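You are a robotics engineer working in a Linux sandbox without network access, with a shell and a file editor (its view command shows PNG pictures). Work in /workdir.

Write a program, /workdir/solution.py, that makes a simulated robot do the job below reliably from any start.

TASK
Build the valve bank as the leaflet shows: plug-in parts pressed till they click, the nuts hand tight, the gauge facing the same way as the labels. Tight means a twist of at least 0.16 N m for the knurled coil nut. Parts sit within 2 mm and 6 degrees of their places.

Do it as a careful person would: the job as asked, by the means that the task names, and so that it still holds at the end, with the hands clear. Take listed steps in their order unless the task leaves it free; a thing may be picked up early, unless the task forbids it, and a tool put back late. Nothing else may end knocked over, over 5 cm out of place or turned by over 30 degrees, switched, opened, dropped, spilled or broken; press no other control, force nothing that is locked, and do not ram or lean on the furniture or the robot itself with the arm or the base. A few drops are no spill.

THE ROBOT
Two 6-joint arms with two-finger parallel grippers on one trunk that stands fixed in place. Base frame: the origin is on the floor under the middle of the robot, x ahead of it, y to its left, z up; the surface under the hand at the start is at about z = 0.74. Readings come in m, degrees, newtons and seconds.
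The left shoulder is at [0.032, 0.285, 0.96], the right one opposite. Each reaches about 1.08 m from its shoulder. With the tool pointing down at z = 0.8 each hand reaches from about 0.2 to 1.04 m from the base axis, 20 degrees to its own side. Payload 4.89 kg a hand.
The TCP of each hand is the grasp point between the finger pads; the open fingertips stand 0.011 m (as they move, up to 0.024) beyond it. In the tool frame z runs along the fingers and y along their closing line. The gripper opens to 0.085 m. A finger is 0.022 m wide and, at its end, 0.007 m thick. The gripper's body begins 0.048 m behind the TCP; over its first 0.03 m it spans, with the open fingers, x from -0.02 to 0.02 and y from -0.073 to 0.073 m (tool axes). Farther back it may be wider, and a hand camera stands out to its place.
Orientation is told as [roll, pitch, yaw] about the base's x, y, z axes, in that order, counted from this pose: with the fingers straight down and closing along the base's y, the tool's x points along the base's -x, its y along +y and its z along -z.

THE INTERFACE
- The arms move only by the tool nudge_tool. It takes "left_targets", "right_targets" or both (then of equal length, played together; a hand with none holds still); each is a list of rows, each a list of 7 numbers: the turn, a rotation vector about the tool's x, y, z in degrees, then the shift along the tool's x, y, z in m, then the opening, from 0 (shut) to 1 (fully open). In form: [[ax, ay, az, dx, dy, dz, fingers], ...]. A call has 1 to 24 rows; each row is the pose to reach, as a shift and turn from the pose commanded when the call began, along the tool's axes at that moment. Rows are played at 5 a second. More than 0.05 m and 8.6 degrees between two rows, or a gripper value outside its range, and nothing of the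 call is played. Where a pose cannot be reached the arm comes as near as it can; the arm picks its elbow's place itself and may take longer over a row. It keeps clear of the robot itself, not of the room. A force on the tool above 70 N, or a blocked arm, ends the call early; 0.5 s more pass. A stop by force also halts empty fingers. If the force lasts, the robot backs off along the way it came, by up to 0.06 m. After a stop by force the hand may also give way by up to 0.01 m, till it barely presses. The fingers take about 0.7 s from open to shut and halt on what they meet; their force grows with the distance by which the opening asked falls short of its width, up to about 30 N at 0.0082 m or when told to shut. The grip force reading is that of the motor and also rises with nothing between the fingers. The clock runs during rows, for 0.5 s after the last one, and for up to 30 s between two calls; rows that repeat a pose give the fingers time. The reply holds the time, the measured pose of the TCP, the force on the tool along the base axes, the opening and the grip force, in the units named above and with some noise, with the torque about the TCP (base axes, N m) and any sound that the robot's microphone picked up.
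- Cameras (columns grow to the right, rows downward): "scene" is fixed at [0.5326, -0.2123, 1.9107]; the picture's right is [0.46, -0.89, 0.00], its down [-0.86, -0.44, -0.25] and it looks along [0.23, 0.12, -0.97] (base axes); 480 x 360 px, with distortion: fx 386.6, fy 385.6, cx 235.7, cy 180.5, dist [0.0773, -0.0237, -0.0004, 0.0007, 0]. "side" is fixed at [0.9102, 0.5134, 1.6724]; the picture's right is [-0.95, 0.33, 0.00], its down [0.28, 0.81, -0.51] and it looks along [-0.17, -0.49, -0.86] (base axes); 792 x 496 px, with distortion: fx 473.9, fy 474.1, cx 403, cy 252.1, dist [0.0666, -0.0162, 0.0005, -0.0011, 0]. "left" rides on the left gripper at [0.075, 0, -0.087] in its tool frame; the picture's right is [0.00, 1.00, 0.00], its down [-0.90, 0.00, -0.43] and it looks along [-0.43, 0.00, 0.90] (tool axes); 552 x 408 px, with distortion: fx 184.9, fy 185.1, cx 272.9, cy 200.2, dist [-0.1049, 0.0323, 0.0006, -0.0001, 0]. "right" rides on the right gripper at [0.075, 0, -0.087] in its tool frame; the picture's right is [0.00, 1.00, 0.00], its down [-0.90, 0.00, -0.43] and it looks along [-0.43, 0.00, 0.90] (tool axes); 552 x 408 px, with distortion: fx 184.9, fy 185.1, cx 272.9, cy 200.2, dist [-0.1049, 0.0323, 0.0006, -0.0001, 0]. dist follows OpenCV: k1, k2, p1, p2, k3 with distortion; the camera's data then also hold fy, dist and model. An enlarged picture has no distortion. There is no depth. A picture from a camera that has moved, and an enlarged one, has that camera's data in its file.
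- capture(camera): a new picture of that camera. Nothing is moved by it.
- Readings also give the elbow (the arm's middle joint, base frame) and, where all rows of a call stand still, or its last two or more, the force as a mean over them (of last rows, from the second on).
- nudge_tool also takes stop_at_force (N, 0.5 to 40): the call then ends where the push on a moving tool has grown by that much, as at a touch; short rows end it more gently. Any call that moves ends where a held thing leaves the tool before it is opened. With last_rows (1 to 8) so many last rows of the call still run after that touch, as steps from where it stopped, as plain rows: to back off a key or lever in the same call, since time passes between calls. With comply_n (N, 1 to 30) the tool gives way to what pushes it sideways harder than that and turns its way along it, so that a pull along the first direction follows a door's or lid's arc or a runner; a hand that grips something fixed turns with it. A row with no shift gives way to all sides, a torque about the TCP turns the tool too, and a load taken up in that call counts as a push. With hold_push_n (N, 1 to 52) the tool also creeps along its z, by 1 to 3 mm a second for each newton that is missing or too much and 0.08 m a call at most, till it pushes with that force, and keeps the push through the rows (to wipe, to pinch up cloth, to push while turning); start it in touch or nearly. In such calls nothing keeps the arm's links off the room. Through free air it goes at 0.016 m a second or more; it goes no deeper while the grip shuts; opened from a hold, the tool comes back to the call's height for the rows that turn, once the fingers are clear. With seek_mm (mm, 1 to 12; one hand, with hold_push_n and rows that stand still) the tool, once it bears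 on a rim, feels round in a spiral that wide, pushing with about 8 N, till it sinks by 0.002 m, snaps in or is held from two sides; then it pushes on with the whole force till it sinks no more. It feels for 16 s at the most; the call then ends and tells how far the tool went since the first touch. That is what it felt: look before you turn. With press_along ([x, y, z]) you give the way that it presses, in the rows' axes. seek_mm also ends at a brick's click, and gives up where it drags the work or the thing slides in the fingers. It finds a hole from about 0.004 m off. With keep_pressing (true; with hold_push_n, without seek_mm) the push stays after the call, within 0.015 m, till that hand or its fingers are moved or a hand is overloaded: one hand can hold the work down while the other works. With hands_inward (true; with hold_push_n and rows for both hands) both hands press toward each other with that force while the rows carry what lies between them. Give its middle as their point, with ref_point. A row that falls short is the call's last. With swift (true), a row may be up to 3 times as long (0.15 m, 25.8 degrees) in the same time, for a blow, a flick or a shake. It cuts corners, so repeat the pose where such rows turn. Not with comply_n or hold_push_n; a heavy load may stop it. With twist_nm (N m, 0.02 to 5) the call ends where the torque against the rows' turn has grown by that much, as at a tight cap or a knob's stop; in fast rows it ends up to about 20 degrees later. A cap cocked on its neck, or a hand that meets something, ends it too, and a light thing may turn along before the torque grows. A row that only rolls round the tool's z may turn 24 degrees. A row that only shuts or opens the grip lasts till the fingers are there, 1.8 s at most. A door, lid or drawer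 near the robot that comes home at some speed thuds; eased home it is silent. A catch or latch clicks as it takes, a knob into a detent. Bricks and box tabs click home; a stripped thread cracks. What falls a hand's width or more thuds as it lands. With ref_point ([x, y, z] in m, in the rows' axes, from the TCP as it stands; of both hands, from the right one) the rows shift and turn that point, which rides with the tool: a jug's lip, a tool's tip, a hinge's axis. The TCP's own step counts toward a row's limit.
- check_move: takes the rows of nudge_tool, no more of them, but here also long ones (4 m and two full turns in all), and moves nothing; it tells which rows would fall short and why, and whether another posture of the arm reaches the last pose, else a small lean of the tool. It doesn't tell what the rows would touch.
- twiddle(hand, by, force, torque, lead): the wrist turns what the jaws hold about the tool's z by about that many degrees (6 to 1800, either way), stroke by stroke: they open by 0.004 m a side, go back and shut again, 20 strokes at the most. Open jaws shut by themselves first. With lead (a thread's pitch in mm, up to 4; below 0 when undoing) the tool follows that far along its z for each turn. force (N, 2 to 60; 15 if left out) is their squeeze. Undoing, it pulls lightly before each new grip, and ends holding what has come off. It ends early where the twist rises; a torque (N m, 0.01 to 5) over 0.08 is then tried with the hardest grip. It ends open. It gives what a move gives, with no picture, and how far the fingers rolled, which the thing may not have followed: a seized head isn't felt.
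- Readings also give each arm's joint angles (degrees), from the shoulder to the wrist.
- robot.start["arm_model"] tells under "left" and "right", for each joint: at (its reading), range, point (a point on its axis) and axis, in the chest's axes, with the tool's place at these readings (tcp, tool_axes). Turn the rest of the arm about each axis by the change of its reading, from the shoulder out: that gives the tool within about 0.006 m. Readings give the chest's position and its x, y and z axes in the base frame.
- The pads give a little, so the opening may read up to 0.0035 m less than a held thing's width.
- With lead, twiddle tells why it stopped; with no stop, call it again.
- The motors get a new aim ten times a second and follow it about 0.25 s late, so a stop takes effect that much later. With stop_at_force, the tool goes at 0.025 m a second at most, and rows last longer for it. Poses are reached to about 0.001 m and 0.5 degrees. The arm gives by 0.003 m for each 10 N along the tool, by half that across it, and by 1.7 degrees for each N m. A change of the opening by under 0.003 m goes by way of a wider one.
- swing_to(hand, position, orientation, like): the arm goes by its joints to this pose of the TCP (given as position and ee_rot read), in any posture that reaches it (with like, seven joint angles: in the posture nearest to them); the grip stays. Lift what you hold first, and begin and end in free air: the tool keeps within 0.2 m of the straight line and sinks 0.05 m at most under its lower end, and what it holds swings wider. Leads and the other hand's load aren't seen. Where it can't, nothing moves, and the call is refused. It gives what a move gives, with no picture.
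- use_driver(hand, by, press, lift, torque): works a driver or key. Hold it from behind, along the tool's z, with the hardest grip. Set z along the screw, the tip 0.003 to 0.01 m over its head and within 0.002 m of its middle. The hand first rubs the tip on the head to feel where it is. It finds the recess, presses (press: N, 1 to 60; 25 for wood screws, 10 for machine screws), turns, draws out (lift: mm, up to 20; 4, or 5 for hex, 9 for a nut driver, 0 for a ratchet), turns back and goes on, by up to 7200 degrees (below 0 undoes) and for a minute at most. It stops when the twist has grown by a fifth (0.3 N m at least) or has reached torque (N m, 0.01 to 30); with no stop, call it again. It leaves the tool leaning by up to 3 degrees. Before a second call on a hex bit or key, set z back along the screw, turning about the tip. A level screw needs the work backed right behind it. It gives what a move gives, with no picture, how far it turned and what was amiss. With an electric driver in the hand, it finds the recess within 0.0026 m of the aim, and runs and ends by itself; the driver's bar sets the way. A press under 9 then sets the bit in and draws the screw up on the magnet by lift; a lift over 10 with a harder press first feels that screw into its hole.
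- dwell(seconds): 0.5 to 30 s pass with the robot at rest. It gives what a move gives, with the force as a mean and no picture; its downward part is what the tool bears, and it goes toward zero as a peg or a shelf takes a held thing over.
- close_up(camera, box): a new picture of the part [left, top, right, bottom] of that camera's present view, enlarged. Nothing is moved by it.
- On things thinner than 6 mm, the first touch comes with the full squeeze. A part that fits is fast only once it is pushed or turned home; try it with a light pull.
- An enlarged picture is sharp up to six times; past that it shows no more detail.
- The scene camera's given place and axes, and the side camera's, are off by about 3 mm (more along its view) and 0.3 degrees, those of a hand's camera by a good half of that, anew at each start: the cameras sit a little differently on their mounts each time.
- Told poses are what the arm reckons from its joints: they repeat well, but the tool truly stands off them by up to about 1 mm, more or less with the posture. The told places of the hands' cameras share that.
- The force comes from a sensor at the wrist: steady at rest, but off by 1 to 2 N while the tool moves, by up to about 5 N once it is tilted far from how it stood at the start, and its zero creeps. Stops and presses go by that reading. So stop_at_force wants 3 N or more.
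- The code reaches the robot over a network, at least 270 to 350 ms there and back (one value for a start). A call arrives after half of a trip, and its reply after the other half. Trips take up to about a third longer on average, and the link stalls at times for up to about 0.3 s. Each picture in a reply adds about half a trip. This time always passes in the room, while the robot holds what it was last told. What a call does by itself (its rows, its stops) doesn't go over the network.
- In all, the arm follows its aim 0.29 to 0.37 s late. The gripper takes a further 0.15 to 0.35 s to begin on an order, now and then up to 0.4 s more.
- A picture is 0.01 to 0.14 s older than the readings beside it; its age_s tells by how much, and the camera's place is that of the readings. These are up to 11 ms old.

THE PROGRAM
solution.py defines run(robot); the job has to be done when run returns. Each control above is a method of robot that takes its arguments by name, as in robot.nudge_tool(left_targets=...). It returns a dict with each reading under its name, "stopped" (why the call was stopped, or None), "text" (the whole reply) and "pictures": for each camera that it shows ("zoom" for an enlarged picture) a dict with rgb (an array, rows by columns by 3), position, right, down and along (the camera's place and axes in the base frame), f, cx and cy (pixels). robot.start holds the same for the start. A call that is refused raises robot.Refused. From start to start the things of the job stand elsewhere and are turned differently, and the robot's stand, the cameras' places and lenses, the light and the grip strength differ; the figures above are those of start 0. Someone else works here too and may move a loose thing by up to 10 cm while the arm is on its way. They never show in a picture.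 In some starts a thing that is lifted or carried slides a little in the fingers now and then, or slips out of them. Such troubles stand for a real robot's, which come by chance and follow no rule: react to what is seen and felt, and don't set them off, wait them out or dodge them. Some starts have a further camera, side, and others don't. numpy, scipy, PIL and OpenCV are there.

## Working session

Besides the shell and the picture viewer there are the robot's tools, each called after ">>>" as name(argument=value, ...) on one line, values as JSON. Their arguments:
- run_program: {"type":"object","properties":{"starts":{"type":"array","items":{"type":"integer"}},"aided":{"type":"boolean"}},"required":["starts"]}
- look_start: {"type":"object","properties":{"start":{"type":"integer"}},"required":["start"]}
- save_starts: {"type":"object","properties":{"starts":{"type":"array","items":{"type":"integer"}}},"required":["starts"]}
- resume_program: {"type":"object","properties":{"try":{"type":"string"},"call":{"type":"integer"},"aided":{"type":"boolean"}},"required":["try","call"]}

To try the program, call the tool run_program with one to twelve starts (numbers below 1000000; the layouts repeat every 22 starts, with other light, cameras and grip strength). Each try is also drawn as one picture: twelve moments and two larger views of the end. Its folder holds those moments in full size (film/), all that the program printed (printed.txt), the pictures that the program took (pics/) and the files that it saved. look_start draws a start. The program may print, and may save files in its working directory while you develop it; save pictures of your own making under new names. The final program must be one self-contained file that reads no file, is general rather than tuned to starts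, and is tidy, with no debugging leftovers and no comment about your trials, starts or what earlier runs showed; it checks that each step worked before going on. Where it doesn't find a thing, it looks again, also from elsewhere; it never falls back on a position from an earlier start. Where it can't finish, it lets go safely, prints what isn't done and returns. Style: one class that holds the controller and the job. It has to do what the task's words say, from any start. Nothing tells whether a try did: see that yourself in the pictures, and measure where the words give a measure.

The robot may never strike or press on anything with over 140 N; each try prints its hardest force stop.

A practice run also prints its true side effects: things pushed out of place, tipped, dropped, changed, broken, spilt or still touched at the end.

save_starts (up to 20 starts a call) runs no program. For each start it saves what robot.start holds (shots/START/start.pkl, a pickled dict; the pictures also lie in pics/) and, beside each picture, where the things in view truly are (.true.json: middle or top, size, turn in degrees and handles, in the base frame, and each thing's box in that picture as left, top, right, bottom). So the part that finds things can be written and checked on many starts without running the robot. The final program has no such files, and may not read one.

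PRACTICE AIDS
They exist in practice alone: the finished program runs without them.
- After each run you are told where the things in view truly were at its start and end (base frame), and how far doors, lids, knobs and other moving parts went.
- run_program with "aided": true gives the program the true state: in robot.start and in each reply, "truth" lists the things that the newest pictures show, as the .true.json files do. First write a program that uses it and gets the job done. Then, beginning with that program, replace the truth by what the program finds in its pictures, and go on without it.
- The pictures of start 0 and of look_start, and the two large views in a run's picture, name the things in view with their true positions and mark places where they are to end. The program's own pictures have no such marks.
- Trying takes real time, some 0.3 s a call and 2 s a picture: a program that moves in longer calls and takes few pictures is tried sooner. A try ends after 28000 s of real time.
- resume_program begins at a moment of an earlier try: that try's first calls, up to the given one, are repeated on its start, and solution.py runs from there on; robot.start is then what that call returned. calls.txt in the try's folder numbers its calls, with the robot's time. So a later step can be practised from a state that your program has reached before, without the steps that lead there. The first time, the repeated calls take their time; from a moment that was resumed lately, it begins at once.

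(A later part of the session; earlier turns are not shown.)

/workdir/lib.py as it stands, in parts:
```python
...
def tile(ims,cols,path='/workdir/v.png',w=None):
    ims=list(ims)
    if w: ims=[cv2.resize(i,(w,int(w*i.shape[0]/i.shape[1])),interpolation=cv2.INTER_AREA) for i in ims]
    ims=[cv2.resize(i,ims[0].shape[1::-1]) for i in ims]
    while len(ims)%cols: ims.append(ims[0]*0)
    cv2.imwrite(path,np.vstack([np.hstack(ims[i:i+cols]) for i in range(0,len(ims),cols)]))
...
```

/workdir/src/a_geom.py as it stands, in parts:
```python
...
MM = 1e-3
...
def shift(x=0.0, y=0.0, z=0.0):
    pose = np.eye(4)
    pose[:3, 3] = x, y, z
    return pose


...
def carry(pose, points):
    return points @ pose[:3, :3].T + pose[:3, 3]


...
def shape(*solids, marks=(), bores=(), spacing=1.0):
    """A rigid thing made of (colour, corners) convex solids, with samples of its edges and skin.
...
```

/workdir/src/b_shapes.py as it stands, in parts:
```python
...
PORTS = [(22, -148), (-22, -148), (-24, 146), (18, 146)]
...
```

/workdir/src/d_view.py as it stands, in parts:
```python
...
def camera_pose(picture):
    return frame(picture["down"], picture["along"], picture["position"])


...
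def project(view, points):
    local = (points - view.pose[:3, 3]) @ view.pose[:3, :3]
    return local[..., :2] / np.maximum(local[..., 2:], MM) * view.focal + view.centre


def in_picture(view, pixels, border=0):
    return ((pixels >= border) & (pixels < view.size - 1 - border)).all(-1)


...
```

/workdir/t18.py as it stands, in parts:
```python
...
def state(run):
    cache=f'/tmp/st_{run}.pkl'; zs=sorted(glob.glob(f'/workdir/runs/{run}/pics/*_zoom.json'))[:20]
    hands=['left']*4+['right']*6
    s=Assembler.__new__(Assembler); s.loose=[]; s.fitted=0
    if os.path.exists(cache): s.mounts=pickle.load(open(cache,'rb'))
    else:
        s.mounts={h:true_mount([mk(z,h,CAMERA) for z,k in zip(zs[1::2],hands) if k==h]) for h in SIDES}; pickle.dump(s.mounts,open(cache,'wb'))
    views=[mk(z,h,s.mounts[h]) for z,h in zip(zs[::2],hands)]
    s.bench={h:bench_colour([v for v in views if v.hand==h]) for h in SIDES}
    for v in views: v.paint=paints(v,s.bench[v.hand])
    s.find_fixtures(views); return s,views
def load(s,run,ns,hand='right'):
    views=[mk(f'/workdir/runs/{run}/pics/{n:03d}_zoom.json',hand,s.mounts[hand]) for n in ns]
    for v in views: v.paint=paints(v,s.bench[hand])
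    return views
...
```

>>> run_program(starts=[123,124,125,126,127,128,129,130,131,132,133,134])

```text
start 123: the program ran to its end; ended at 1388 s after 646 calls; force stops 0; side effects: none; picture: runs/034_start123/film.png
truly, at the start (base frame, m): valve gasket middle [0.721, -0.092, 0.758], turned -96.0 degrees; valve gasket middle [0.715, -0.148, 0.758], turned -96.0 degrees; valve gasket middle [0.709, -0.204, 0.758], turned -96.0 degrees; valve gasket middle [0.703, -0.26, 0.758], turned -96.0 degrees; solenoid coil middle [0.928, 0.283, 0.755], turned 100.0 degrees; solenoid coil middle [0.871, 0.089, 0.755], turned 27.0 degrees; solenoid coil middle [0.719, 0.261, 0.755], turned 12.0 degrees; plug-in valve middle [0.858, 0.191, 0.773], turned -58.0 degrees; plug-in valve middle [0.641, -0.009, 0.773], turned 177.0 degrees; plug-in valve middle [0.774, 0.103, 0.773], turned -164.0 degrees; knurled coil nut middle [0.698, 0.073, 0.746], turned 129.0 degrees; knurled coil nut middle [0.779, 0.187, 0.746], turned 178.0 degrees; knurled coil nut middle [0.615, -0.212, 0.746], turned -99.0 degrees; blanking block middle [0.747, -0.359, 0.748], turned 145.0 degrees; manifold gauge middle [0.712, -0.48, 0.751], turned 2.0 degrees; supply coupling middle [0.688, -0.617, 0.758], turned -72.0 degrees
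truly, at the end (base frame, m): valve gasket middle [0.85, -0.257, 0.77], turned -90.0 degrees; valve gasket middle [0.85, -0.2, 0.769], turned -90.0 degrees; valve gasket middle [0.849, -0.141, 0.769], turned -90.0 degrees; valve gasket middle [0.85, -0.084, 0.769], turned -90.0 degrees; solenoid coil middle [0.85, -0.084, 0.812], turned 66.0 degrees; solenoid coil middle [0.85, -0.199, 0.812], turned 26.0 degrees; solenoid coil middle [0.85, -0.142, 0.812], turned 0.0 degrees; plug-in valve middle [0.85, -0.083, 0.804], turned -90.0 degrees; plug-in valve middle [0.85, -0.141, 0.804], turned 90.0 degrees; plug-in valve middle [0.85, -0.199, 0.804], turned 90.0 degrees; knurled coil nut middle [0.85, -0.083, 0.833], turned 92.0 degrees; knurled coil nut middle [0.85, -0.199, 0.833], turned 110.0 degrees; knurled coil nut middle [0.85, -0.141, 0.833], turned -151.0 degrees; blanking block middle [0.85, -0.257, 0.779], turned -90.0 degrees; manifold gauge middle [0.871, -0.024, 0.789], turned -90.0 degrees; supply coupling middle [0.826, -0.024, 0.776], turned -91.0 degrees
The valve bank is built.

start 124: the program ran to its end; ended at 1643 s after 745 calls; force stops 0; side effects: none; picture: runs/034_start124/film.png
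truly, at the start (base frame, m): valve gasket middle [0.681, -0.128, 0.758], turned -88.0 degrees; valve gasket middle [0.683, -0.184, 0.758], turned -88.0 degrees; valve gasket middle [0.685, -0.24, 0.758], turned -88.0 degrees; valve gasket middle [0.687, -0.296, 0.758], turned -88.0 degrees; solenoid coil middle [0.614, 0.254, 0.755], turned 126.0 degrees; solenoid coil middle [0.691, 0.087, 0.755], turned 119.0 degrees; solenoid coil middle [0.766, -0.239, 0.755], turned -135.0 degrees; plug-in valve middle [0.762, 0.082, 0.773], turned 171.0 degrees; plug-in valve middle [0.972, -0.178, 0.773], turned 51.0 degrees; plug-in valve middle [0.861, 0.274, 0.773], turned -115.0 degrees; knurled coil nut middle [1.032, 0.207, 0.746], turned -24.0 degrees; knurled coil nut middle [0.894, 0.129, 0.746], turned 62.0 degrees; knurled coil nut middle [0.64, 0.03, 0.746], turned 53.0 degrees; blanking block middle [0.645, -0.398, 0.748], turned 156.0 degrees; manifold gauge middle [0.947, -0.318, 0.751], turned 98.0 degrees; supply coupling middle [1.03, -0.359, 0.758], turned 175.0 degrees
truly, at the end (base frame, m): valve gasket middle [0.849, -0.257, 0.77], turned -90.0 degrees; valve gasket middle [0.85, -0.198, 0.77], turned -90.0 degrees; valve gasket middle [0.85, -0.082, 0.769], turned -90.0 degrees; valve gasket middle [0.85, -0.141, 0.769], turned -90.0 degrees; solenoid coil middle [0.85, -0.083, 0.812], turned 54.0 degrees; solenoid coil middle [0.85, -0.199, 0.812], turned 118.0 degrees; solenoid coil middle [0.85, -0.141, 0.812], turned -119.0 degrees; plug-in valve middle [0.85, -0.083, 0.804], turned 90.0 degrees; plug-in valve middle [0.85, -0.141, 0.804], turned 89.0 degrees; plug-in valve middle [0.85, -0.199, 0.804], turned -90.0 degrees; knurled coil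 nut middle [0.85, -0.199, 0.833], turned -38.0 degrees; knurled coil nut middle [0.85, -0.141, 0.833], turned 13.0 degrees; knurled coil nut middle [0.85, -0.083, 0.833], turned 24.0 degrees; blanking block middle [0.85, -0.257, 0.779], turned -90.0 degrees; manifold gauge middle [0.871, -0.024, 0.789], turned -90.0 degrees; supply coupling middle [0.826, -0.024, 0.775], turned 152.0 degrees
Step 18, gauge: the gauge isn't in its place
The valve bank is built.

start 125: the program ran to its end; ended at 1703 s after 754 calls; force stops 0; side effects: none; picture: runs/034_start125/film.png
truly, at the start (base frame, m): valve gasket middle [0.694, -0.205, 0.758], turned -97.0 degrees; valve gasket middle [0.687, -0.261, 0.758], turned -97.0 degrees; valve gasket middle [0.68, -0.317, 0.758], turned -97.0 degrees; valve gasket middle [0.673, -0.372, 0.758], turned -97.0 degrees; solenoid coil middle [0.698, -0.024, 0.755], turned 81.0 degrees; solenoid coil middle [0.724, -0.137, 0.755], turned -51.0 degrees; solenoid coil middle [0.981, -0.131, 0.755], turned 14.0 degrees; plug-in valve middle [0.852, 0.189, 0.773], turned -50.0 degrees; plug-in valve middle [0.979, -0.006, 0.773], turned 85.0 degrees; plug-in valve middle [0.658, 0.267, 0.773], turned -44.0 degrees; knurled coil nut middle [1.004, 0.274, 0.746], turned -130.0 degrees; knurled coil nut middle [0.758, -0.039, 0.746], turned 29.0 degrees; knurled coil nut middle [0.637, 0.033, 0.746], turned -117.0 degrees; blanking block middle [0.652, -0.484, 0.748], turned 0.0 degrees; manifold gauge middle [0.995, -0.353, 0.751], turned -102.0 degrees; supply coupling middle [0.774, -0.177, 0.758], turned 163.0 degrees
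truly, at the end (base frame, m): valve gasket middle [0.85, -0.257, 0.77], turned -90.0 degrees; valve gasket middle [0.849, -0.199, 0.77], turned -90.0 degrees; valve gasket middle [0.849, -0.142, 0.77], turned -90.0 degrees; valve gasket middle [0.85, -0.083, 0.769], turned -90.0 degrees; solenoid coil middle [0.849, -0.084, 0.812], turned 36.0 degrees; solenoid coil middle [0.849, -0.142, 0.812], turned -15.0 degrees; solenoid coil middle [0.85, -0.2, 0.812], turned -1.0 degrees; plug-in valve middle [0.85, -0.083, 0.804], turned -91.0 degrees; plug-in valve middle [0.85, -0.141, 0.804], turned 89.0 degrees; plug-in valve middle [0.85, -0.2, 0.804], turned -91.0 degrees; knurled coil nut middle [0.85, -0.2, 0.833], turned -144.0 degrees; knurled coil nut middle [0.849, -0.141, 0.833], turned -41.0 degrees; knurled coil nut middle [0.85, -0.083, 0.833], turned -157.0 degrees; blanking block middle [0.85, -0.257, 0.779], turned 90.0 degrees; manifold gauge middle [0.871, -0.024, 0.789], turned -90.0 degrees; supply coupling middle [0.826, -0.024, 0.776], turned 150.0 degrees
Step 10, coil: the coil has slipped out of the fingers
Step 14, nut: the nut isn't where it was
The valve bank is built.

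start 126: the program ran to its end; ended at 2023 s after 913 calls; force stops 0; side effects: none; picture: runs/034_start126/film.png
truly, at the start (base frame, m): valve gasket middle [0.672, -0.085, 0.758], turned -73.0 degrees; valve gasket middle [0.689, -0.138, 0.758], turned -73.0 degrees; valve gasket middle [0.706, -0.192, 0.758], turned -73.0 degrees; valve gasket middle [0.722, -0.245, 0.758], turned -73.0 degrees; solenoid coil middle [0.682, 0.071, 0.755], turned 90.0 degrees; solenoid coil middle [0.632, 0.161, 0.755], turned -91.0 degrees; solenoid coil middle [0.759, 0.123, 0.755], turned 90.0 degrees; plug-in valve middle [0.752, 0.238, 0.773], turned -123.0 degrees; plug-in valve middle [0.987, 0.158, 0.773], turned 82.0 degrees; plug-in valve middle [0.971, 0.038, 0.773], turned -23.0 degrees; knurled coil nut middle [0.769, -0.016, 0.746], turned -154.0 degrees; knurled coil nut middle [1.071, 0.12, 0.746], turned 15.0 degrees; knurled coil nut middle [0.636, 0.271, 0.746], turned 157.0 degrees; blanking block middle [1.08, -0.479, 0.748], turned -67.0 degrees; manifold gauge middle [0.971, -0.368, 0.751], turned -19.0 degrees; supply coupling middle [0.946, -0.177, 0.758], turned -135.0 degrees
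truly, at the end (base frame, m): valve gasket middle [0.849, -0.083, 0.769], turned -91.0 degrees; valve gasket middle [0.849, -0.141, 0.769], turned -91.0 degrees; valve gasket middle [0.849, -0.199, 0.77], turned -90.0 degrees; valve gasket middle [0.849, -0.257, 0.77], turned -90.0 degrees; solenoid coil middle [0.849, -0.141, 0.812], turned 105.0 degrees; solenoid coil middle [0.849, -0.199, 0.812], turned -92.0 degrees; solenoid coil middle [0.849, -0.083, 0.812], turned 106.0 degrees; plug-in valve middle [0.849, -0.083, 0.804], turned -91.0 degrees; plug-in valve middle [0.849, -0.141, 0.804], turned 89.0 degrees; plug-in valve middle [0.849, -0.199, 0.804], turned -90.0 degrees; knurled coil nut middle [0.849, -0.083, 0.833], turned 167.0 degrees; knurled coil nut middle [0.849, -0.199, 0.833], turned -9.0 degrees; knurled coil nut middle [0.849, -0.141, 0.833], turned 53.0 degrees; blanking block middle [0.849, -0.257, 0.779], turned -90.0 degrees; manifold gauge middle [0.871, -0.024, 0.789], turned -90.0 degrees; supply coupling middle [0.826, -0.024, 0.776], turned -150.0 degrees
Step 5, red valve: the red valve has slipped out of the fingers
Step 13, nut: the nut has slipped out of the fingers
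The valve bank is built.

start 127: the program ran to its end; ended at 1443 s after 644 calls; force stops 0; side effects: none; picture: runs/034_start127/film.png
truly, at the start (base frame, m): valve gasket middle [0.652, -0.086, 0.758], turned -81.0 degrees; valve gasket middle [0.66, -0.141, 0.758], turned -81.0 degrees; valve gasket middle [0.669, -0.197, 0.758], turned -81.0 degrees; valve gasket middle [0.678, -0.252, 0.758], turned -81.0 degrees; solenoid coil middle [0.651, 0.15, 0.755], turned -144.0 degrees; solenoid coil middle [0.712, 0.212, 0.755], turned -45.0 degrees; solenoid coil middle [0.788, 0.335, 0.755], turned 126.0 degrees; plug-in valve middle [0.977, -0.175, 0.773], turned -15.0 degrees; plug-in valve middle [0.868, 0.235, 0.773], turned 46.0 degrees; plug-in valve middle [1.041, 0.196, 0.773], turned -32.0 degrees; knurled coil nut middle [0.797, 0.073, 0.746], turned 53.0 degrees; knurled coil nut middle [0.749, -0.01, 0.746], turned -166.0 degrees; knurled coil nut middle [0.674, -0.016, 0.746], turned -175.0 degrees; blanking block middle [0.661, -0.493, 0.748], turned 140.0 degrees; manifold gauge middle [0.996, -0.393, 0.751], turned 26.0 degrees; supply coupling middle [0.689, -0.435, 0.758], turned 9.0 degrees
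truly, at the end (base frame, m): valve gasket middle [0.85, -0.257, 0.77], turned -90.0 degrees; valve gasket middle [0.85, -0.141, 0.769], turned -91.0 degrees; valve gasket middle [0.85, -0.083, 0.769], turned -90.0 degrees; valve gasket middle [0.85, -0.199, 0.769], turned -91.0 degrees; solenoid coil middle [0.85, -0.083, 0.812], turned 152.0 degrees; solenoid coil middle [0.85, -0.141, 0.812], turned -33.0 degrees; solenoid coil middle [0.85, -0.199, 0.812], turned 67.0 degrees; plug-in valve middle [0.85, -0.083, 0.804], turned -91.0 degrees; plug-in valve middle [0.85, -0.141, 0.804], turned 89.0 degrees; plug-in valve middle [0.85, -0.199, 0.804], turned -91.0 degrees; knurled coil nut middle [0.85, -0.141, 0.833], turned -17.0 degrees; knurled coil nut middle [0.85, -0.083, 0.833], turned -179.0 degrees; knurled coil nut middle [0.85, -0.199, 0.833], turned 100.0 degrees; blanking block middle [0.85, -0.257, 0.779], turned -90.0 degrees; manifold gauge middle [0.871, -0.024, 0.789], turned -89.0 degrees; supply coupling middle [0.826, -0.024, 0.775], turned -30.0 degrees
The valve bank is built.

start 128: the program ran to its end; ended at 1981 s after 834 calls; force stops 0; side effects: none; picture: runs/034_start128/film.png
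truly, at the start (base frame, m): valve gasket middle [0.69, -0.136, 0.758], turned -90.0 degrees; valve gasket middle [0.69, -0.192, 0.758], turned -90.0 degrees; valve gasket middle [0.69, -0.248, 0.758], turned -90.0 degrees; valve gasket middle [0.69, -0.304, 0.758], turned -90.0 degrees; solenoid coil middle [0.69, 0.021, 0.755], turned -131.0 degrees; solenoid coil middle [0.746, 0.026, 0.755], turned -173.0 degrees; solenoid coil middle [0.806, 0.137, 0.755], turned 71.0 degrees; plug-in valve middle [0.684, 0.177, 0.773], turned -89.0 degrees; plug-in valve middle [1.036, 0.062, 0.773], turned 38.0 degrees; plug-in valve middle [0.883, 0.211, 0.773], turned 11.0 degrees; knurled coil nut middle [0.65, -0.05, 0.746], turned -157.0 degrees; knurled coil nut middle [0.714, -0.065, 0.746], turned 64.0 degrees; knurled coil nut middle [0.668, 0.103, 0.746], turned -107.0 degrees; blanking block middle [0.985, -0.299, 0.748], turned 95.0 degrees; manifold gauge middle [0.967, -0.196, 0.751], turned -27.0 degrees; supply coupling middle [0.662, -0.407, 0.758], turned -44.0 degrees
truly, at the end (base frame, m): valve gasket middle [0.849, -0.307, 0.77], turned -90.0 degrees; valve gasket middle [0.85, -0.25, 0.77], turned -90.0 degrees; valve gasket middle [0.849, -0.192, 0.77], turned -90.0 degrees; valve gasket middle [0.85, -0.134, 0.769], turned -90.0 degrees; solenoid coil middle [0.85, -0.133, 0.812], turned -115.0 degrees; solenoid coil middle [0.85, -0.192, 0.812], turned -160.0 degrees; solenoid coil middle [0.85, -0.25, 0.812], turned 67.0 degrees; plug-in valve middle [0.85, -0.133, 0.804], turned -90.0 degrees; plug-in valve middle [0.85, -0.192, 0.804], turned 90.0 degrees; plug-in valve middle [0.849, -0.25, 0.804], turned 90.0 degrees; knurled coil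 nut middle [0.85, -0.192, 0.833], turned 127.0 degrees; knurled coil nut middle [0.849, -0.25, 0.833], turned 171.0 degrees; knurled coil nut middle [0.85, -0.133, 0.833], turned -138.0 degrees; blanking block middle [0.849, -0.307, 0.779], turned 90.0 degrees; manifold gauge middle [0.871, -0.074, 0.789], turned -90.0 degrees; supply coupling middle [0.826, -0.074, 0.775], turned -30.0 degrees
Step 14, nut: the nut has slipped out of the fingers
Step 18, gauge: the gauge isn't where it was
The valve bank is built.

start 129: the program ran to its end; ended at 1511 s after 689 calls; force stops 0; side effects: none; picture: runs/034_start129/film.png
truly, at the start (base frame, m): valve gasket middle [0.722, -0.081, 0.758], turned -91.0 degrees; valve gasket middle [0.721, -0.137, 0.758], turned -91.0 degrees; valve gasket middle [0.721, -0.193, 0.758], turned -91.0 degrees; valve gasket middle [0.72, -0.249, 0.758], turned -91.0 degrees; solenoid coil middle [0.73, 0.147, 0.755], turned -94.0 degrees; solenoid coil middle [0.889, 0.313, 0.755], turned -124.0 degrees; solenoid coil middle [0.821, -0.18, 0.755], turned -98.0 degrees; plug-in valve middle [1.025, 0.279, 0.773], turned 142.0 degrees; plug-in valve middle [1.067, 0.125, 0.773], turned 85.0 degrees; plug-in valve middle [0.929, 0.065, 0.773], turned 42.0 degrees; knurled coil nut middle [0.789, 0.228, 0.746], turned 27.0 degrees; knurled coil nut middle [0.746, 0.079, 0.746], turned -116.0 degrees; knurled coil nut middle [0.707, 0.227, 0.746], turned 63.0 degrees; blanking block middle [0.777, -0.634, 0.748], turned 110.0 degrees; manifold gauge middle [1.029, -0.344, 0.751], turned 115.0 degrees; supply coupling middle [0.795, -0.341, 0.758], turned 41.0 degrees
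truly, at the end (base frame, m): valve gasket middle [0.899, -0.257, 0.77], turned -90.0 degrees; valve gasket middle [0.9, -0.2, 0.77], turned -90.0 degrees; valve gasket middle [0.9, -0.142, 0.77], turned -90.0 degrees; valve gasket middle [0.9, -0.083, 0.769], turned -90.0 degrees; solenoid coil middle [0.9, -0.083, 0.812], turned -156.0 degrees; solenoid coil middle [0.899, -0.2, 0.812], turned -99.0 degrees; solenoid coil middle [0.899, -0.142, 0.812], turned -82.0 degrees; plug-in valve middle [0.9, -0.084, 0.804], turned 90.0 degrees; plug-in valve middle [0.9, -0.142, 0.804], turned 90.0 degrees; plug-in valve middle [0.899, -0.2, 0.804], turned 90.0 degrees; knurled coil nut middle [0.9, -0.2, 0.833], turned -20.0 degrees; knurled coil nut middle [0.9, -0.084, 0.833], turned -104.0 degrees; knurled coil nut middle [0.9, -0.142, 0.833], turned 29.0 degrees; blanking block middle [0.899, -0.257, 0.779], turned -90.0 degrees; manifold gauge middle [0.921, -0.024, 0.789], turned -91.0 degrees; supply coupling middle [0.876, -0.024, 0.776], turned 29.0 degrees
The valve bank is built.

start 130: the program ran to its end; ended at 1546 s after 712 calls; force stops 0; side effects: none; picture: runs/034_start130/film.png
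truly, at the start (base frame, m): valve gasket middle [0.671, 0.011, 0.758], turned -89.0 degrees; valve gasket middle [0.673, -0.045, 0.758], turned -89.0 degrees; valve gasket middle [0.674, -0.101, 0.758], turned -89.0 degrees; valve gasket middle [0.675, -0.157, 0.758], turned -89.0 degrees; solenoid coil middle [0.7, 0.116, 0.755], turned -116.0 degrees; solenoid coil middle [0.749, -0.019, 0.755], turned -124.0 degrees; solenoid coil middle [0.822, 0.106, 0.755], turned 84.0 degrees; plug-in valve middle [0.876, 0.242, 0.773], turned 131.0 degrees; plug-in valve middle [0.984, 0.017, 0.773], turned -26.0 degrees; plug-in valve middle [0.643, 0.267, 0.773], turned 8.0 degrees; knurled coil nut middle [1.033, 0.241, 0.746], turned -130.0 degrees; knurled coil nut middle [0.61, 0.139, 0.746], turned -110.0 degrees; knurled coil nut middle [0.706, 0.209, 0.746], turned -55.0 degrees; blanking block middle [0.657, -0.318, 0.748], turned -53.0 degrees; manifold gauge middle [0.981, -0.252, 0.751], turned -124.0 degrees; supply coupling middle [0.963, -0.364, 0.758], turned 153.0 degrees
truly, at the end (base frame, m): valve gasket middle [0.849, -0.207, 0.77], turned -90.0 degrees; valve gasket middle [0.849, -0.15, 0.769], turned -90.0 degrees; valve gasket middle [0.85, -0.091, 0.769], turned -90.0 degrees; valve gasket middle [0.85, -0.034, 0.769], turned -90.0 degrees; solenoid coil middle [0.85, -0.033, 0.812], turned -164.0 degrees; solenoid coil middle [0.849, -0.091, 0.812], turned -108.0 degrees; solenoid coil middle [0.849, -0.149, 0.812], turned 84.0 degrees; plug-in valve middle [0.85, -0.034, 0.804], turned 89.0 degrees; plug-in valve middle [0.85, -0.091, 0.804], turned -90.0 degrees; plug-in valve middle [0.849, -0.149, 0.804], turned -91.0 degrees;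 knurled coil nut middle [0.849, -0.149, 0.833], turned -148.0 degrees; knurled coil nut middle [0.85, -0.091, 0.833], turned -117.0 degrees; knurled coil nut middle [0.85, -0.034, 0.833], turned -83.0 degrees; blanking block middle [0.849, -0.207, 0.779], turned 90.0 degrees; manifold gauge middle [0.871, 0.026, 0.789], turned -90.0 degrees; supply coupling middle [0.826, 0.026, 0.776], turned 150.0 degrees
Step 13, nut: the nut isn't where it was
The valve bank is built.

start 131: the program ran to its end; ended at 1775 s after 775 calls; force stops 0; side effects: none; picture: runs/034_start131/film.png
truly, at the start (base frame, m): valve gasket middle [0.682, -0.108, 0.758], turned -94.0 degrees; valve gasket middle [0.678, -0.164, 0.758], turned -94.0 degrees; valve gasket middle [0.674, -0.22, 0.758], turned -94.0 degrees; valve gasket middle [0.67, -0.276, 0.758], turned -94.0 degrees; solenoid coil middle [0.842, 0.206, 0.755], turned -172.0 degrees; solenoid coil middle [0.634, 0.002, 0.755], turned 146.0 degrees; solenoid coil middle [0.939, 0.308, 0.755], turned 94.0 degrees; plug-in valve middle [0.961, 0.046, 0.773], turned -17.0 degrees; plug-in valve middle [0.626, 0.209, 0.773], turned -29.0 degrees; plug-in valve middle [0.988, -0.11, 0.773], turned 33.0 degrees; knurled coil nut middle [0.728, -0.002, 0.746], turned 143.0 degrees; knurled coil nut middle [0.687, 0.348, 0.746], turned -112.0 degrees; knurled coil nut middle [0.702, 0.131, 0.746], turned -22.0 degrees; blanking block middle [0.994, -0.497, 0.748], turned 26.0 degrees; manifold gauge middle [0.973, -0.233, 0.751], turned 171.0 degrees; supply coupling middle [0.676, -0.503, 0.758], turned -65.0 degrees
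truly, at the end (base frame, m): valve gasket middle [0.85, -0.257, 0.77], turned -90.0 degrees; valve gasket middle [0.85, -0.199, 0.77], turned -90.0 degrees; valve gasket middle [0.85, -0.142, 0.769], turned -90.0 degrees; valve gasket middle [0.85, -0.083, 0.769], turned -90.0 degrees; solenoid coil middle [0.85, -0.141, 0.812], turned 155.0 degrees; solenoid coil middle [0.85, -0.083, 0.812], turned 99.0 degrees; solenoid coil middle [0.85, -0.199, 0.812], turned 32.0 degrees; plug-in valve middle [0.85, -0.083, 0.804], turned -90.0 degrees; plug-in valve middle [0.85, -0.141, 0.804], turned -90.0 degrees; plug-in valve middle [0.85, -0.199, 0.804], turned 90.0 degrees; knurled coil nut middle [0.85, -0.083, 0.833], turned 142.0 degrees; knurled coil nut middle [0.85, -0.199, 0.833], turned 168.0 degrees; knurled coil nut middle [0.85, -0.141, 0.833], turned -101.0 degrees; blanking block middle [0.85, -0.257, 0.779], turned 90.0 degrees; manifold gauge middle [0.871, -0.024, 0.789], turned -90.0 degrees; supply coupling middle [0.827, -0.025, 0.775], turned -30.0 degrees
Step 11, coil: the coil isn't where it was
The valve bank is built.

start 132: the program ran to its end; ended at 1514 s after 693 calls; force stops 0; side effects: none; picture: runs/034_start132/film.png
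truly, at the start (base frame, m): valve gasket middle [0.719, -0.131, 0.758], turned -95.0 degrees; valve gasket middle [0.714, -0.186, 0.758], turned -95.0 degrees; valve gasket middle [0.709, -0.242, 0.758], turned -95.0 degrees; valve gasket middle [0.704, -0.298, 0.758], turned -95.0 degrees; solenoid coil middle [0.782, 0.269, 0.755], turned 180.0 degrees; solenoid coil middle [0.841, 0.357, 0.755], turned -130.0 degrees; solenoid coil middle [0.696, 0.315, 0.755], turned -6.0 degrees; plug-in valve middle [1.053, 0.109, 0.773], turned 73.0 degrees; plug-in valve middle [0.762, 0.157, 0.773], turned -112.0 degrees; plug-in valve middle [0.91, 0.114, 0.773], turned -29.0 degrees; knurled coil nut middle [0.693, 0.196, 0.746], turned 97.0 degrees; knurled coil nut middle [0.724, -0.013, 0.746], turned 51.0 degrees; knurled coil nut middle [0.632, 0.094, 0.746], turned 91.0 degrees; blanking block middle [0.952, -0.097, 0.748], turned 97.0 degrees; manifold gauge middle [0.707, -0.507, 0.751], turned -107.0 degrees; supply coupling middle [0.706, -0.367, 0.758], turned 118.0 degrees
truly, at the end (base frame, m): valve gasket middle [0.849, -0.258, 0.77], turned -90.0 degrees; valve gasket middle [0.85, -0.199, 0.77], turned -90.0 degrees; valve gasket middle [0.85, -0.142, 0.77], turned -90.0 degrees; valve gasket middle [0.849, -0.083, 0.77], turned -90.0 degrees; solenoid coil middle [0.85, -0.141, 0.812], turned 158.0 degrees; solenoid coil middle [0.849, -0.199, 0.812], turned -100.0 degrees; solenoid coil middle [0.85, -0.084, 0.812], turned -36.0 degrees; plug-in valve middle [0.85, -0.083, 0.805], turned 89.0 degrees; plug-in valve middle [0.85, -0.141, 0.805], turned -91.0 degrees; plug-in valve middle [0.85, -0.199, 0.805], turned -90.0 degrees; knurled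 coil nut middle [0.85, -0.141, 0.833], turned 9.0 degrees; knurled coil nut middle [0.85, -0.199, 0.833], turned -37.0 degrees; knurled coil nut middle [0.85, -0.083, 0.833], turned 58.0 degrees; blanking block middle [0.849, -0.257, 0.779], turned 90.0 degrees; manifold gauge middle [0.871, -0.024, 0.789], turned -90.0 degrees; supply coupling middle [0.826, -0.024, 0.776], turned -150.0 degrees
The valve bank is built.

start 133: the program ran to its end; ended at 1666 s after 755 calls; force stops 0; side effects: none; picture: runs/034_start133/film.png
truly, at the start (base frame, m): valve gasket middle [0.75, -0.037, 0.758], turned -102.0 degrees; valve gasket middle [0.738, -0.092, 0.758], turned -102.0 degrees; valve gasket middle [0.726, -0.146, 0.758], turned -102.0 degrees; valve gasket middle [0.714, -0.201, 0.758], turned -102.0 degrees; solenoid coil middle [0.794, 0.399, 0.755], turned -48.0 degrees; solenoid coil middle [0.725, 0.421, 0.755], turned -12.0 degrees; solenoid coil middle [0.723, 0.034, 0.755], turned 99.0 degrees; plug-in valve middle [1.004, 0.068, 0.773], turned 166.0 degrees; plug-in valve middle [0.917, 0.185, 0.773], turned 4.0 degrees; plug-in valve middle [0.768, 0.295, 0.773], turned 46.0 degrees; knurled coil nut middle [0.844, 0.228, 0.746], turned -12.0 degrees; knurled coil nut middle [1.068, 0.272, 0.746], turned -8.0 degrees; knurled coil nut middle [0.867, 0.323, 0.746], turned 5.0 degrees; blanking block middle [0.738, -0.373, 0.748], turned -139.0 degrees; manifold gauge middle [0.709, -0.291, 0.751], turned 150.0 degrees; supply coupling middle [1.048, -0.348, 0.758], turned 135.0 degrees
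truly, at the end (base frame, m): valve gasket middle [0.899, -0.207, 0.77], turned -90.0 degrees; valve gasket middle [0.9, -0.15, 0.77], turned -90.0 degrees; valve gasket middle [0.899, -0.091, 0.77], turned -90.0 degrees; valve gasket middle [0.9, -0.033, 0.77], turned -90.0 degrees; solenoid coil middle [0.899, -0.091, 0.812], turned -68.0 degrees; solenoid coil middle [0.899, -0.149, 0.812], turned 14.0 degrees; solenoid coil middle [0.899, -0.033, 0.812], turned 52.0 degrees; plug-in valve middle [0.9, -0.033, 0.805], turned 89.0 degrees; plug-in valve middle [0.9, -0.091, 0.804], turned 89.0 degrees; plug-in valve middle [0.9, -0.15, 0.804], turned 90.0 degrees; knurled coil nut middle [0.9, -0.091, 0.833], turned -35.0 degrees; knurled coil nut middle [0.9, -0.15, 0.833], turned -10.0 degrees; knurled coil nut middle [0.9, -0.033, 0.833], turned -2.0 degrees; blanking block middle [0.9, -0.207, 0.779], turned -90.0 degrees; manifold gauge middle [0.921, 0.026, 0.789], turned -90.0 degrees; supply coupling middle [0.876, 0.026, 0.776], turned 148.0 degrees
Step 8, blanking block: the blanking block isn't where it was
The valve bank is built.

start 134: the program ran to its end; ended at 1532 s after 740 calls; force stops 0; side effects: none; picture: runs/034_start134/film.png
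truly, at the start (base frame, m): valve gasket middle [0.701, 0.01, 0.758], turned -77.0 degrees; valve gasket middle [0.714, -0.044, 0.758], turned -77.0 degrees; valve gasket middle [0.727, -0.099, 0.758], turned -77.0 degrees; valve gasket middle [0.739, -0.153, 0.758], turned -77.0 degrees; solenoid coil middle [0.837, 0.369, 0.755], turned 16.0 degrees; solenoid coil middle [0.793, 0.161, 0.755], turned 95.0 degrees; solenoid coil middle [0.729, 0.237, 0.755], turned 37.0 degrees; plug-in valve middle [0.817, 0.009, 0.773], turned 12.0 degrees; plug-in valve middle [1.003, 0.09, 0.773], turned 52.0 degrees; plug-in valve middle [0.894, 0.28, 0.773], turned -172.0 degrees; knurled coil nut middle [0.789, 0.26, 0.746], turned -44.0 degrees; knurled coil nut middle [0.696, 0.322, 0.746], turned -176.0 degrees; knurled coil nut middle [0.956, 0.218, 0.746], turned -110.0 degrees; blanking block middle [0.734, -0.235, 0.748], turned -26.0 degrees; manifold gauge middle [0.689, -0.416, 0.751], turned 180.0 degrees; supply coupling middle [0.762, -0.465, 0.758], turned 174.0 degrees
truly, at the end (base frame, m): valve gasket middle [0.9, -0.208, 0.77], turned -90.0 degrees; valve gasket middle [0.9, -0.149, 0.769], turned -91.0 degrees; valve gasket middle [0.9, -0.033, 0.769], turned -91.0 degrees; valve gasket middle [0.9, -0.091, 0.769], turned -90.0 degrees; solenoid coil middle [0.9, -0.15, 0.812], turned 46.0 degrees; solenoid coil middle [0.9, -0.092, 0.812], turned 110.0 degrees; solenoid coil middle [0.9, -0.033, 0.812], turned -7.0 degrees; plug-in valve middle [0.9, -0.033, 0.804], turned -91.0 degrees; plug-in valve middle [0.9, -0.091, 0.804], turned 90.0 degrees; plug-in valve middle [0.9, -0.149, 0.804], turned -91.0 degrees; knurled coil nut middle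 [0.9, -0.091, 0.833], turned -68.0 degrees; knurled coil nut middle [0.9, -0.033, 0.833], turned 175.0 degrees; knurled coil nut middle [0.9, -0.149, 0.833], turned -104.0 degrees; blanking block middle [0.9, -0.207, 0.779], turned 90.0 degrees; manifold gauge middle [0.921, 0.026, 0.789], turned -90.0 degrees; supply coupling middle [0.876, 0.026, 0.775], turned 150.0 degrees
Step 18, gauge: the gauge isn't where it was
The valve bank is built.
```

```bash
cd /workdir; cat > t20.py <<'E'
"""t20.py RUN: the last picture of each try that shows both silencer seats, and the last picture of all"""
from t18 import *
import re
run=sys.argv[1]; A=[];B=[]
G={int(a.split(':')[0]):[float(x) for x in a.split(':')[1].split(',')] for a in sys.argv[2:]}
for n,(gx,gy) in G.items():
    d=f'/workdir/runs/{run}_start{n}'; M=shift(gx,gy,0.768); zs=sorted(glob.glob(d+'/pics/*_zoom.json'),key=lambda z:int(z.split('/')[-1].split('_')[0]))
    for z in zs[::-1]:
        j=json.load(open(z)); v=Record(pose=camera_pose(j),focal=np.full(2,j['f']),centre=np.array([j['cx'],j['cy']]),size=np.array([552,408]))
        pts=np.array([carry(M,np.array([x*MM,y*MM,h])) for x,y in PORTS[:2] for h in (0,0.03)])
        if in_picture(v,project(v,pts),15).all() and ((pts-v.pose[:3,3])@v.pose[:3,2]).min()>0.03: break
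    for L,f in ((A,z),(B,zs[-2])):
        im=cv2.resize(cv2.imread(f[:-4]+'png'),(480,355),interpolation=cv2.INTER_AREA); cv2.putText(im,f'{n} #'+f.split('/')[-1][:3],(5,22),0,0.7,(0,255,255),2); L.append(im)
tile(A,4,'/tmp/sil.png'); tile(B,4,'/tmp/last.png')
E
python3 t20.py 034 123:0.85,-0.17 124:0.85,-0.17 125:0.85,-0.17 126:0.85,-0.17 127:0.85,-0.17 128:0.85,-0.22 129:0.9,-0.17 130:0.85,-0.12 131:0.85,-0.17 132:0.85,-0.17 133:0.9,-0.12 134:0.9,-0.12
python3 - <<'E'
import cv2,glob,numpy as np
fs=sorted(glob.glob('/workdir/runs/034_start124/pics/*_zoom.png'),key=lambda z:int(z.split('/')[-1].split('_')[0]))[-16:]
ims=[cv2.putText(cv2.resize(cv2.imread(f),(480,355)),f.split('/')[-1][:3],(5,22),0,0.7,(0,255,255),2) for f in fs]
cv2.imwrite('/tmp/g124.png',np.vstack([np.hstack(ims[k:k+4]) for k in range(0,16,4)]))
E
```

```text
(no output)
```

View /tmp/sil.png

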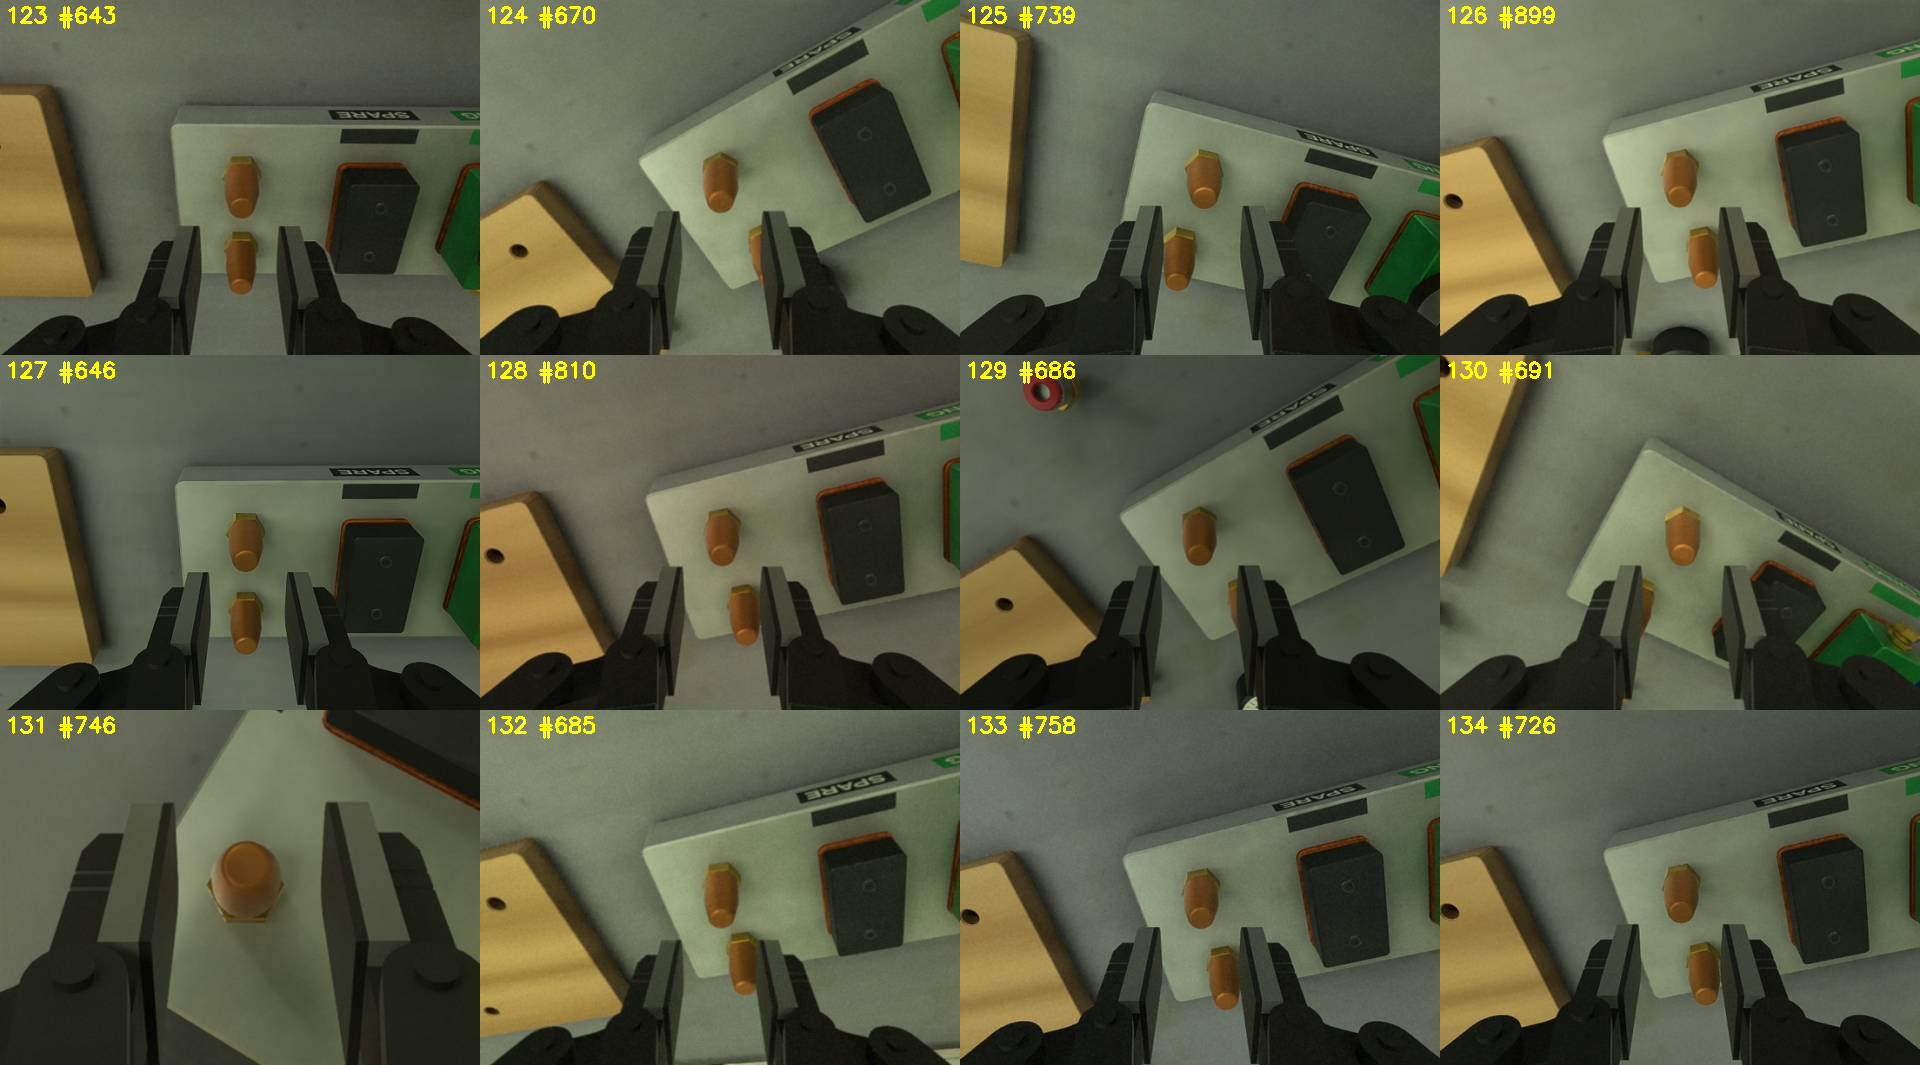

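View /tmp/g124.png

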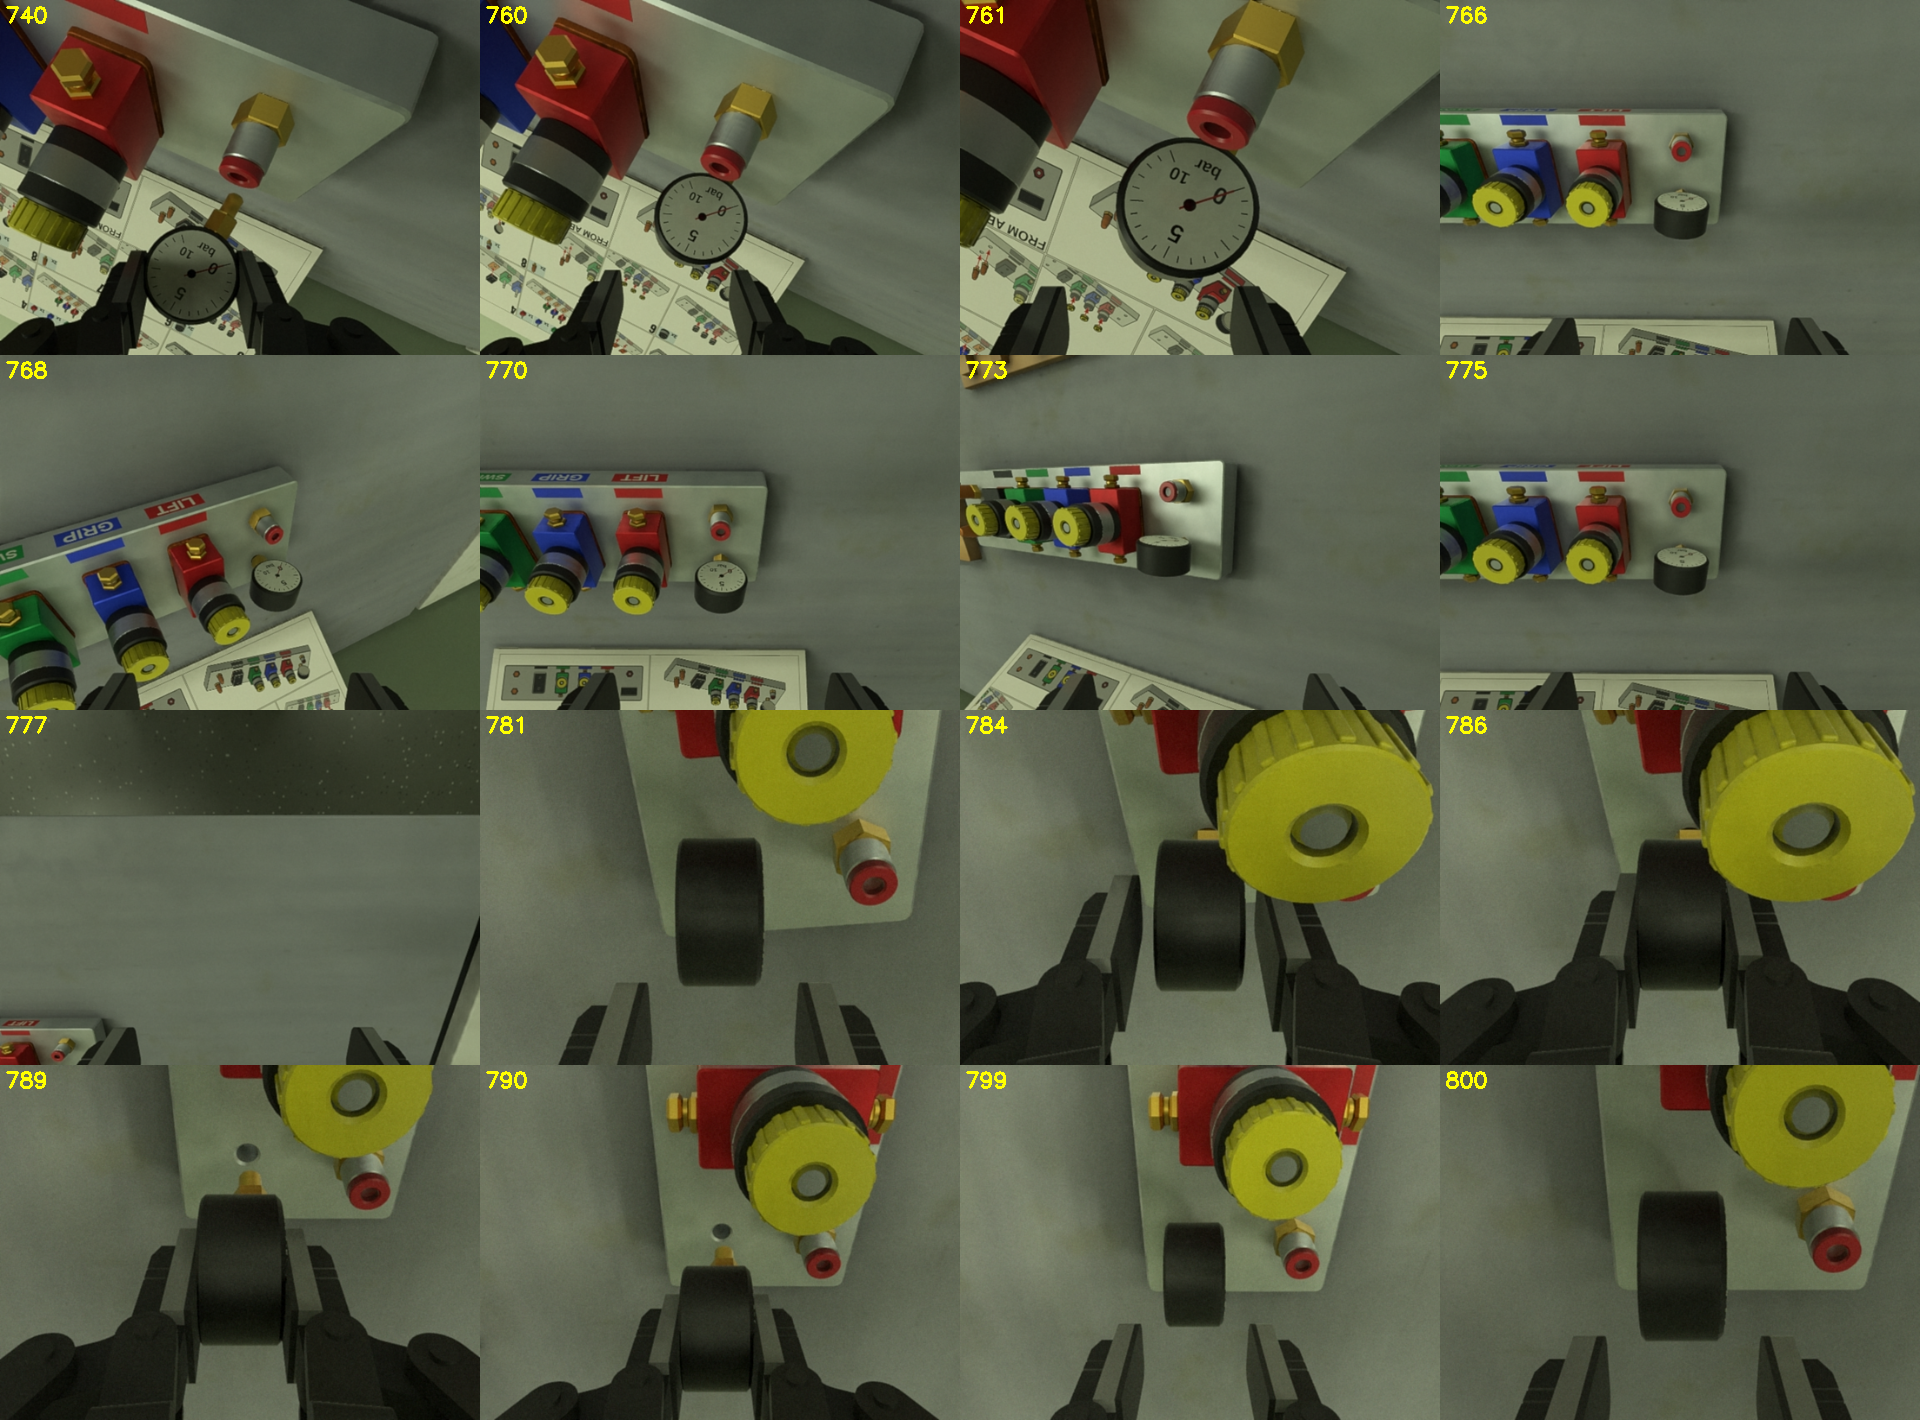

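```bash
cd /workdir; python3 - <<'E'
import cv2,glob,numpy as np
ims=[]
for n in range(123,135):
    im=cv2.imread(sorted(glob.glob(f'runs/034_start{n}/film/*.png'))[-1]); h,w=im.shape[:2]
    hsv=cv2.cvtColor(im,cv2.COLOR_BGR2HSV); m=(hsv[...,0]>24)&(hsv[...,0]<38)&(hsv[...,1]>170)&(hsv[...,2]>100)
    m[:h//5]=0; m[-h//6:]=0; m[:,:w//4]=0; m[:,-w//4:]=0
    ys,xs=np.nonzero(m); c=(np.median(xs)+6,np.median(ys)+8) if len(xs) else (w/2,h/2)
    k=480/(0.27*w); A=np.array([[k,0,240-k*c[0]],[0,k,200-k*c[1]]])
    ims.append(cv2.putText(cv2.warpAffine(im,A,(480,400),flags=cv2.INTER_CUBIC),str(n),(5,22),0,0.7,(0,255,255),2))
cv2.imwrite('/tmp/end.png',np.vstack([np.hstack(ims[k:k+4]) for k in range(0,12,4)]))
fs=[f for f in sorted(glob.glob('runs/034_start131/pics/*_zoom.png')) if 712<=int(f.split('/')[-1][:3])<=746][-12:]
ims=[cv2.putText(cv2.resize(cv2.imread(f),(400,296)),f.split('/')[-1][:3],(5,22),0,0.7,(0,255,255),2) for f in fs]
while len(ims)%4: ims.append(ims[0]*0)
cv2.imwrite('/tmp/s131.png',np.vstack([np.hstack(ims[k:k+4]) for k in range(0,len(ims),4)]))
E
```

```text
(no output)
```

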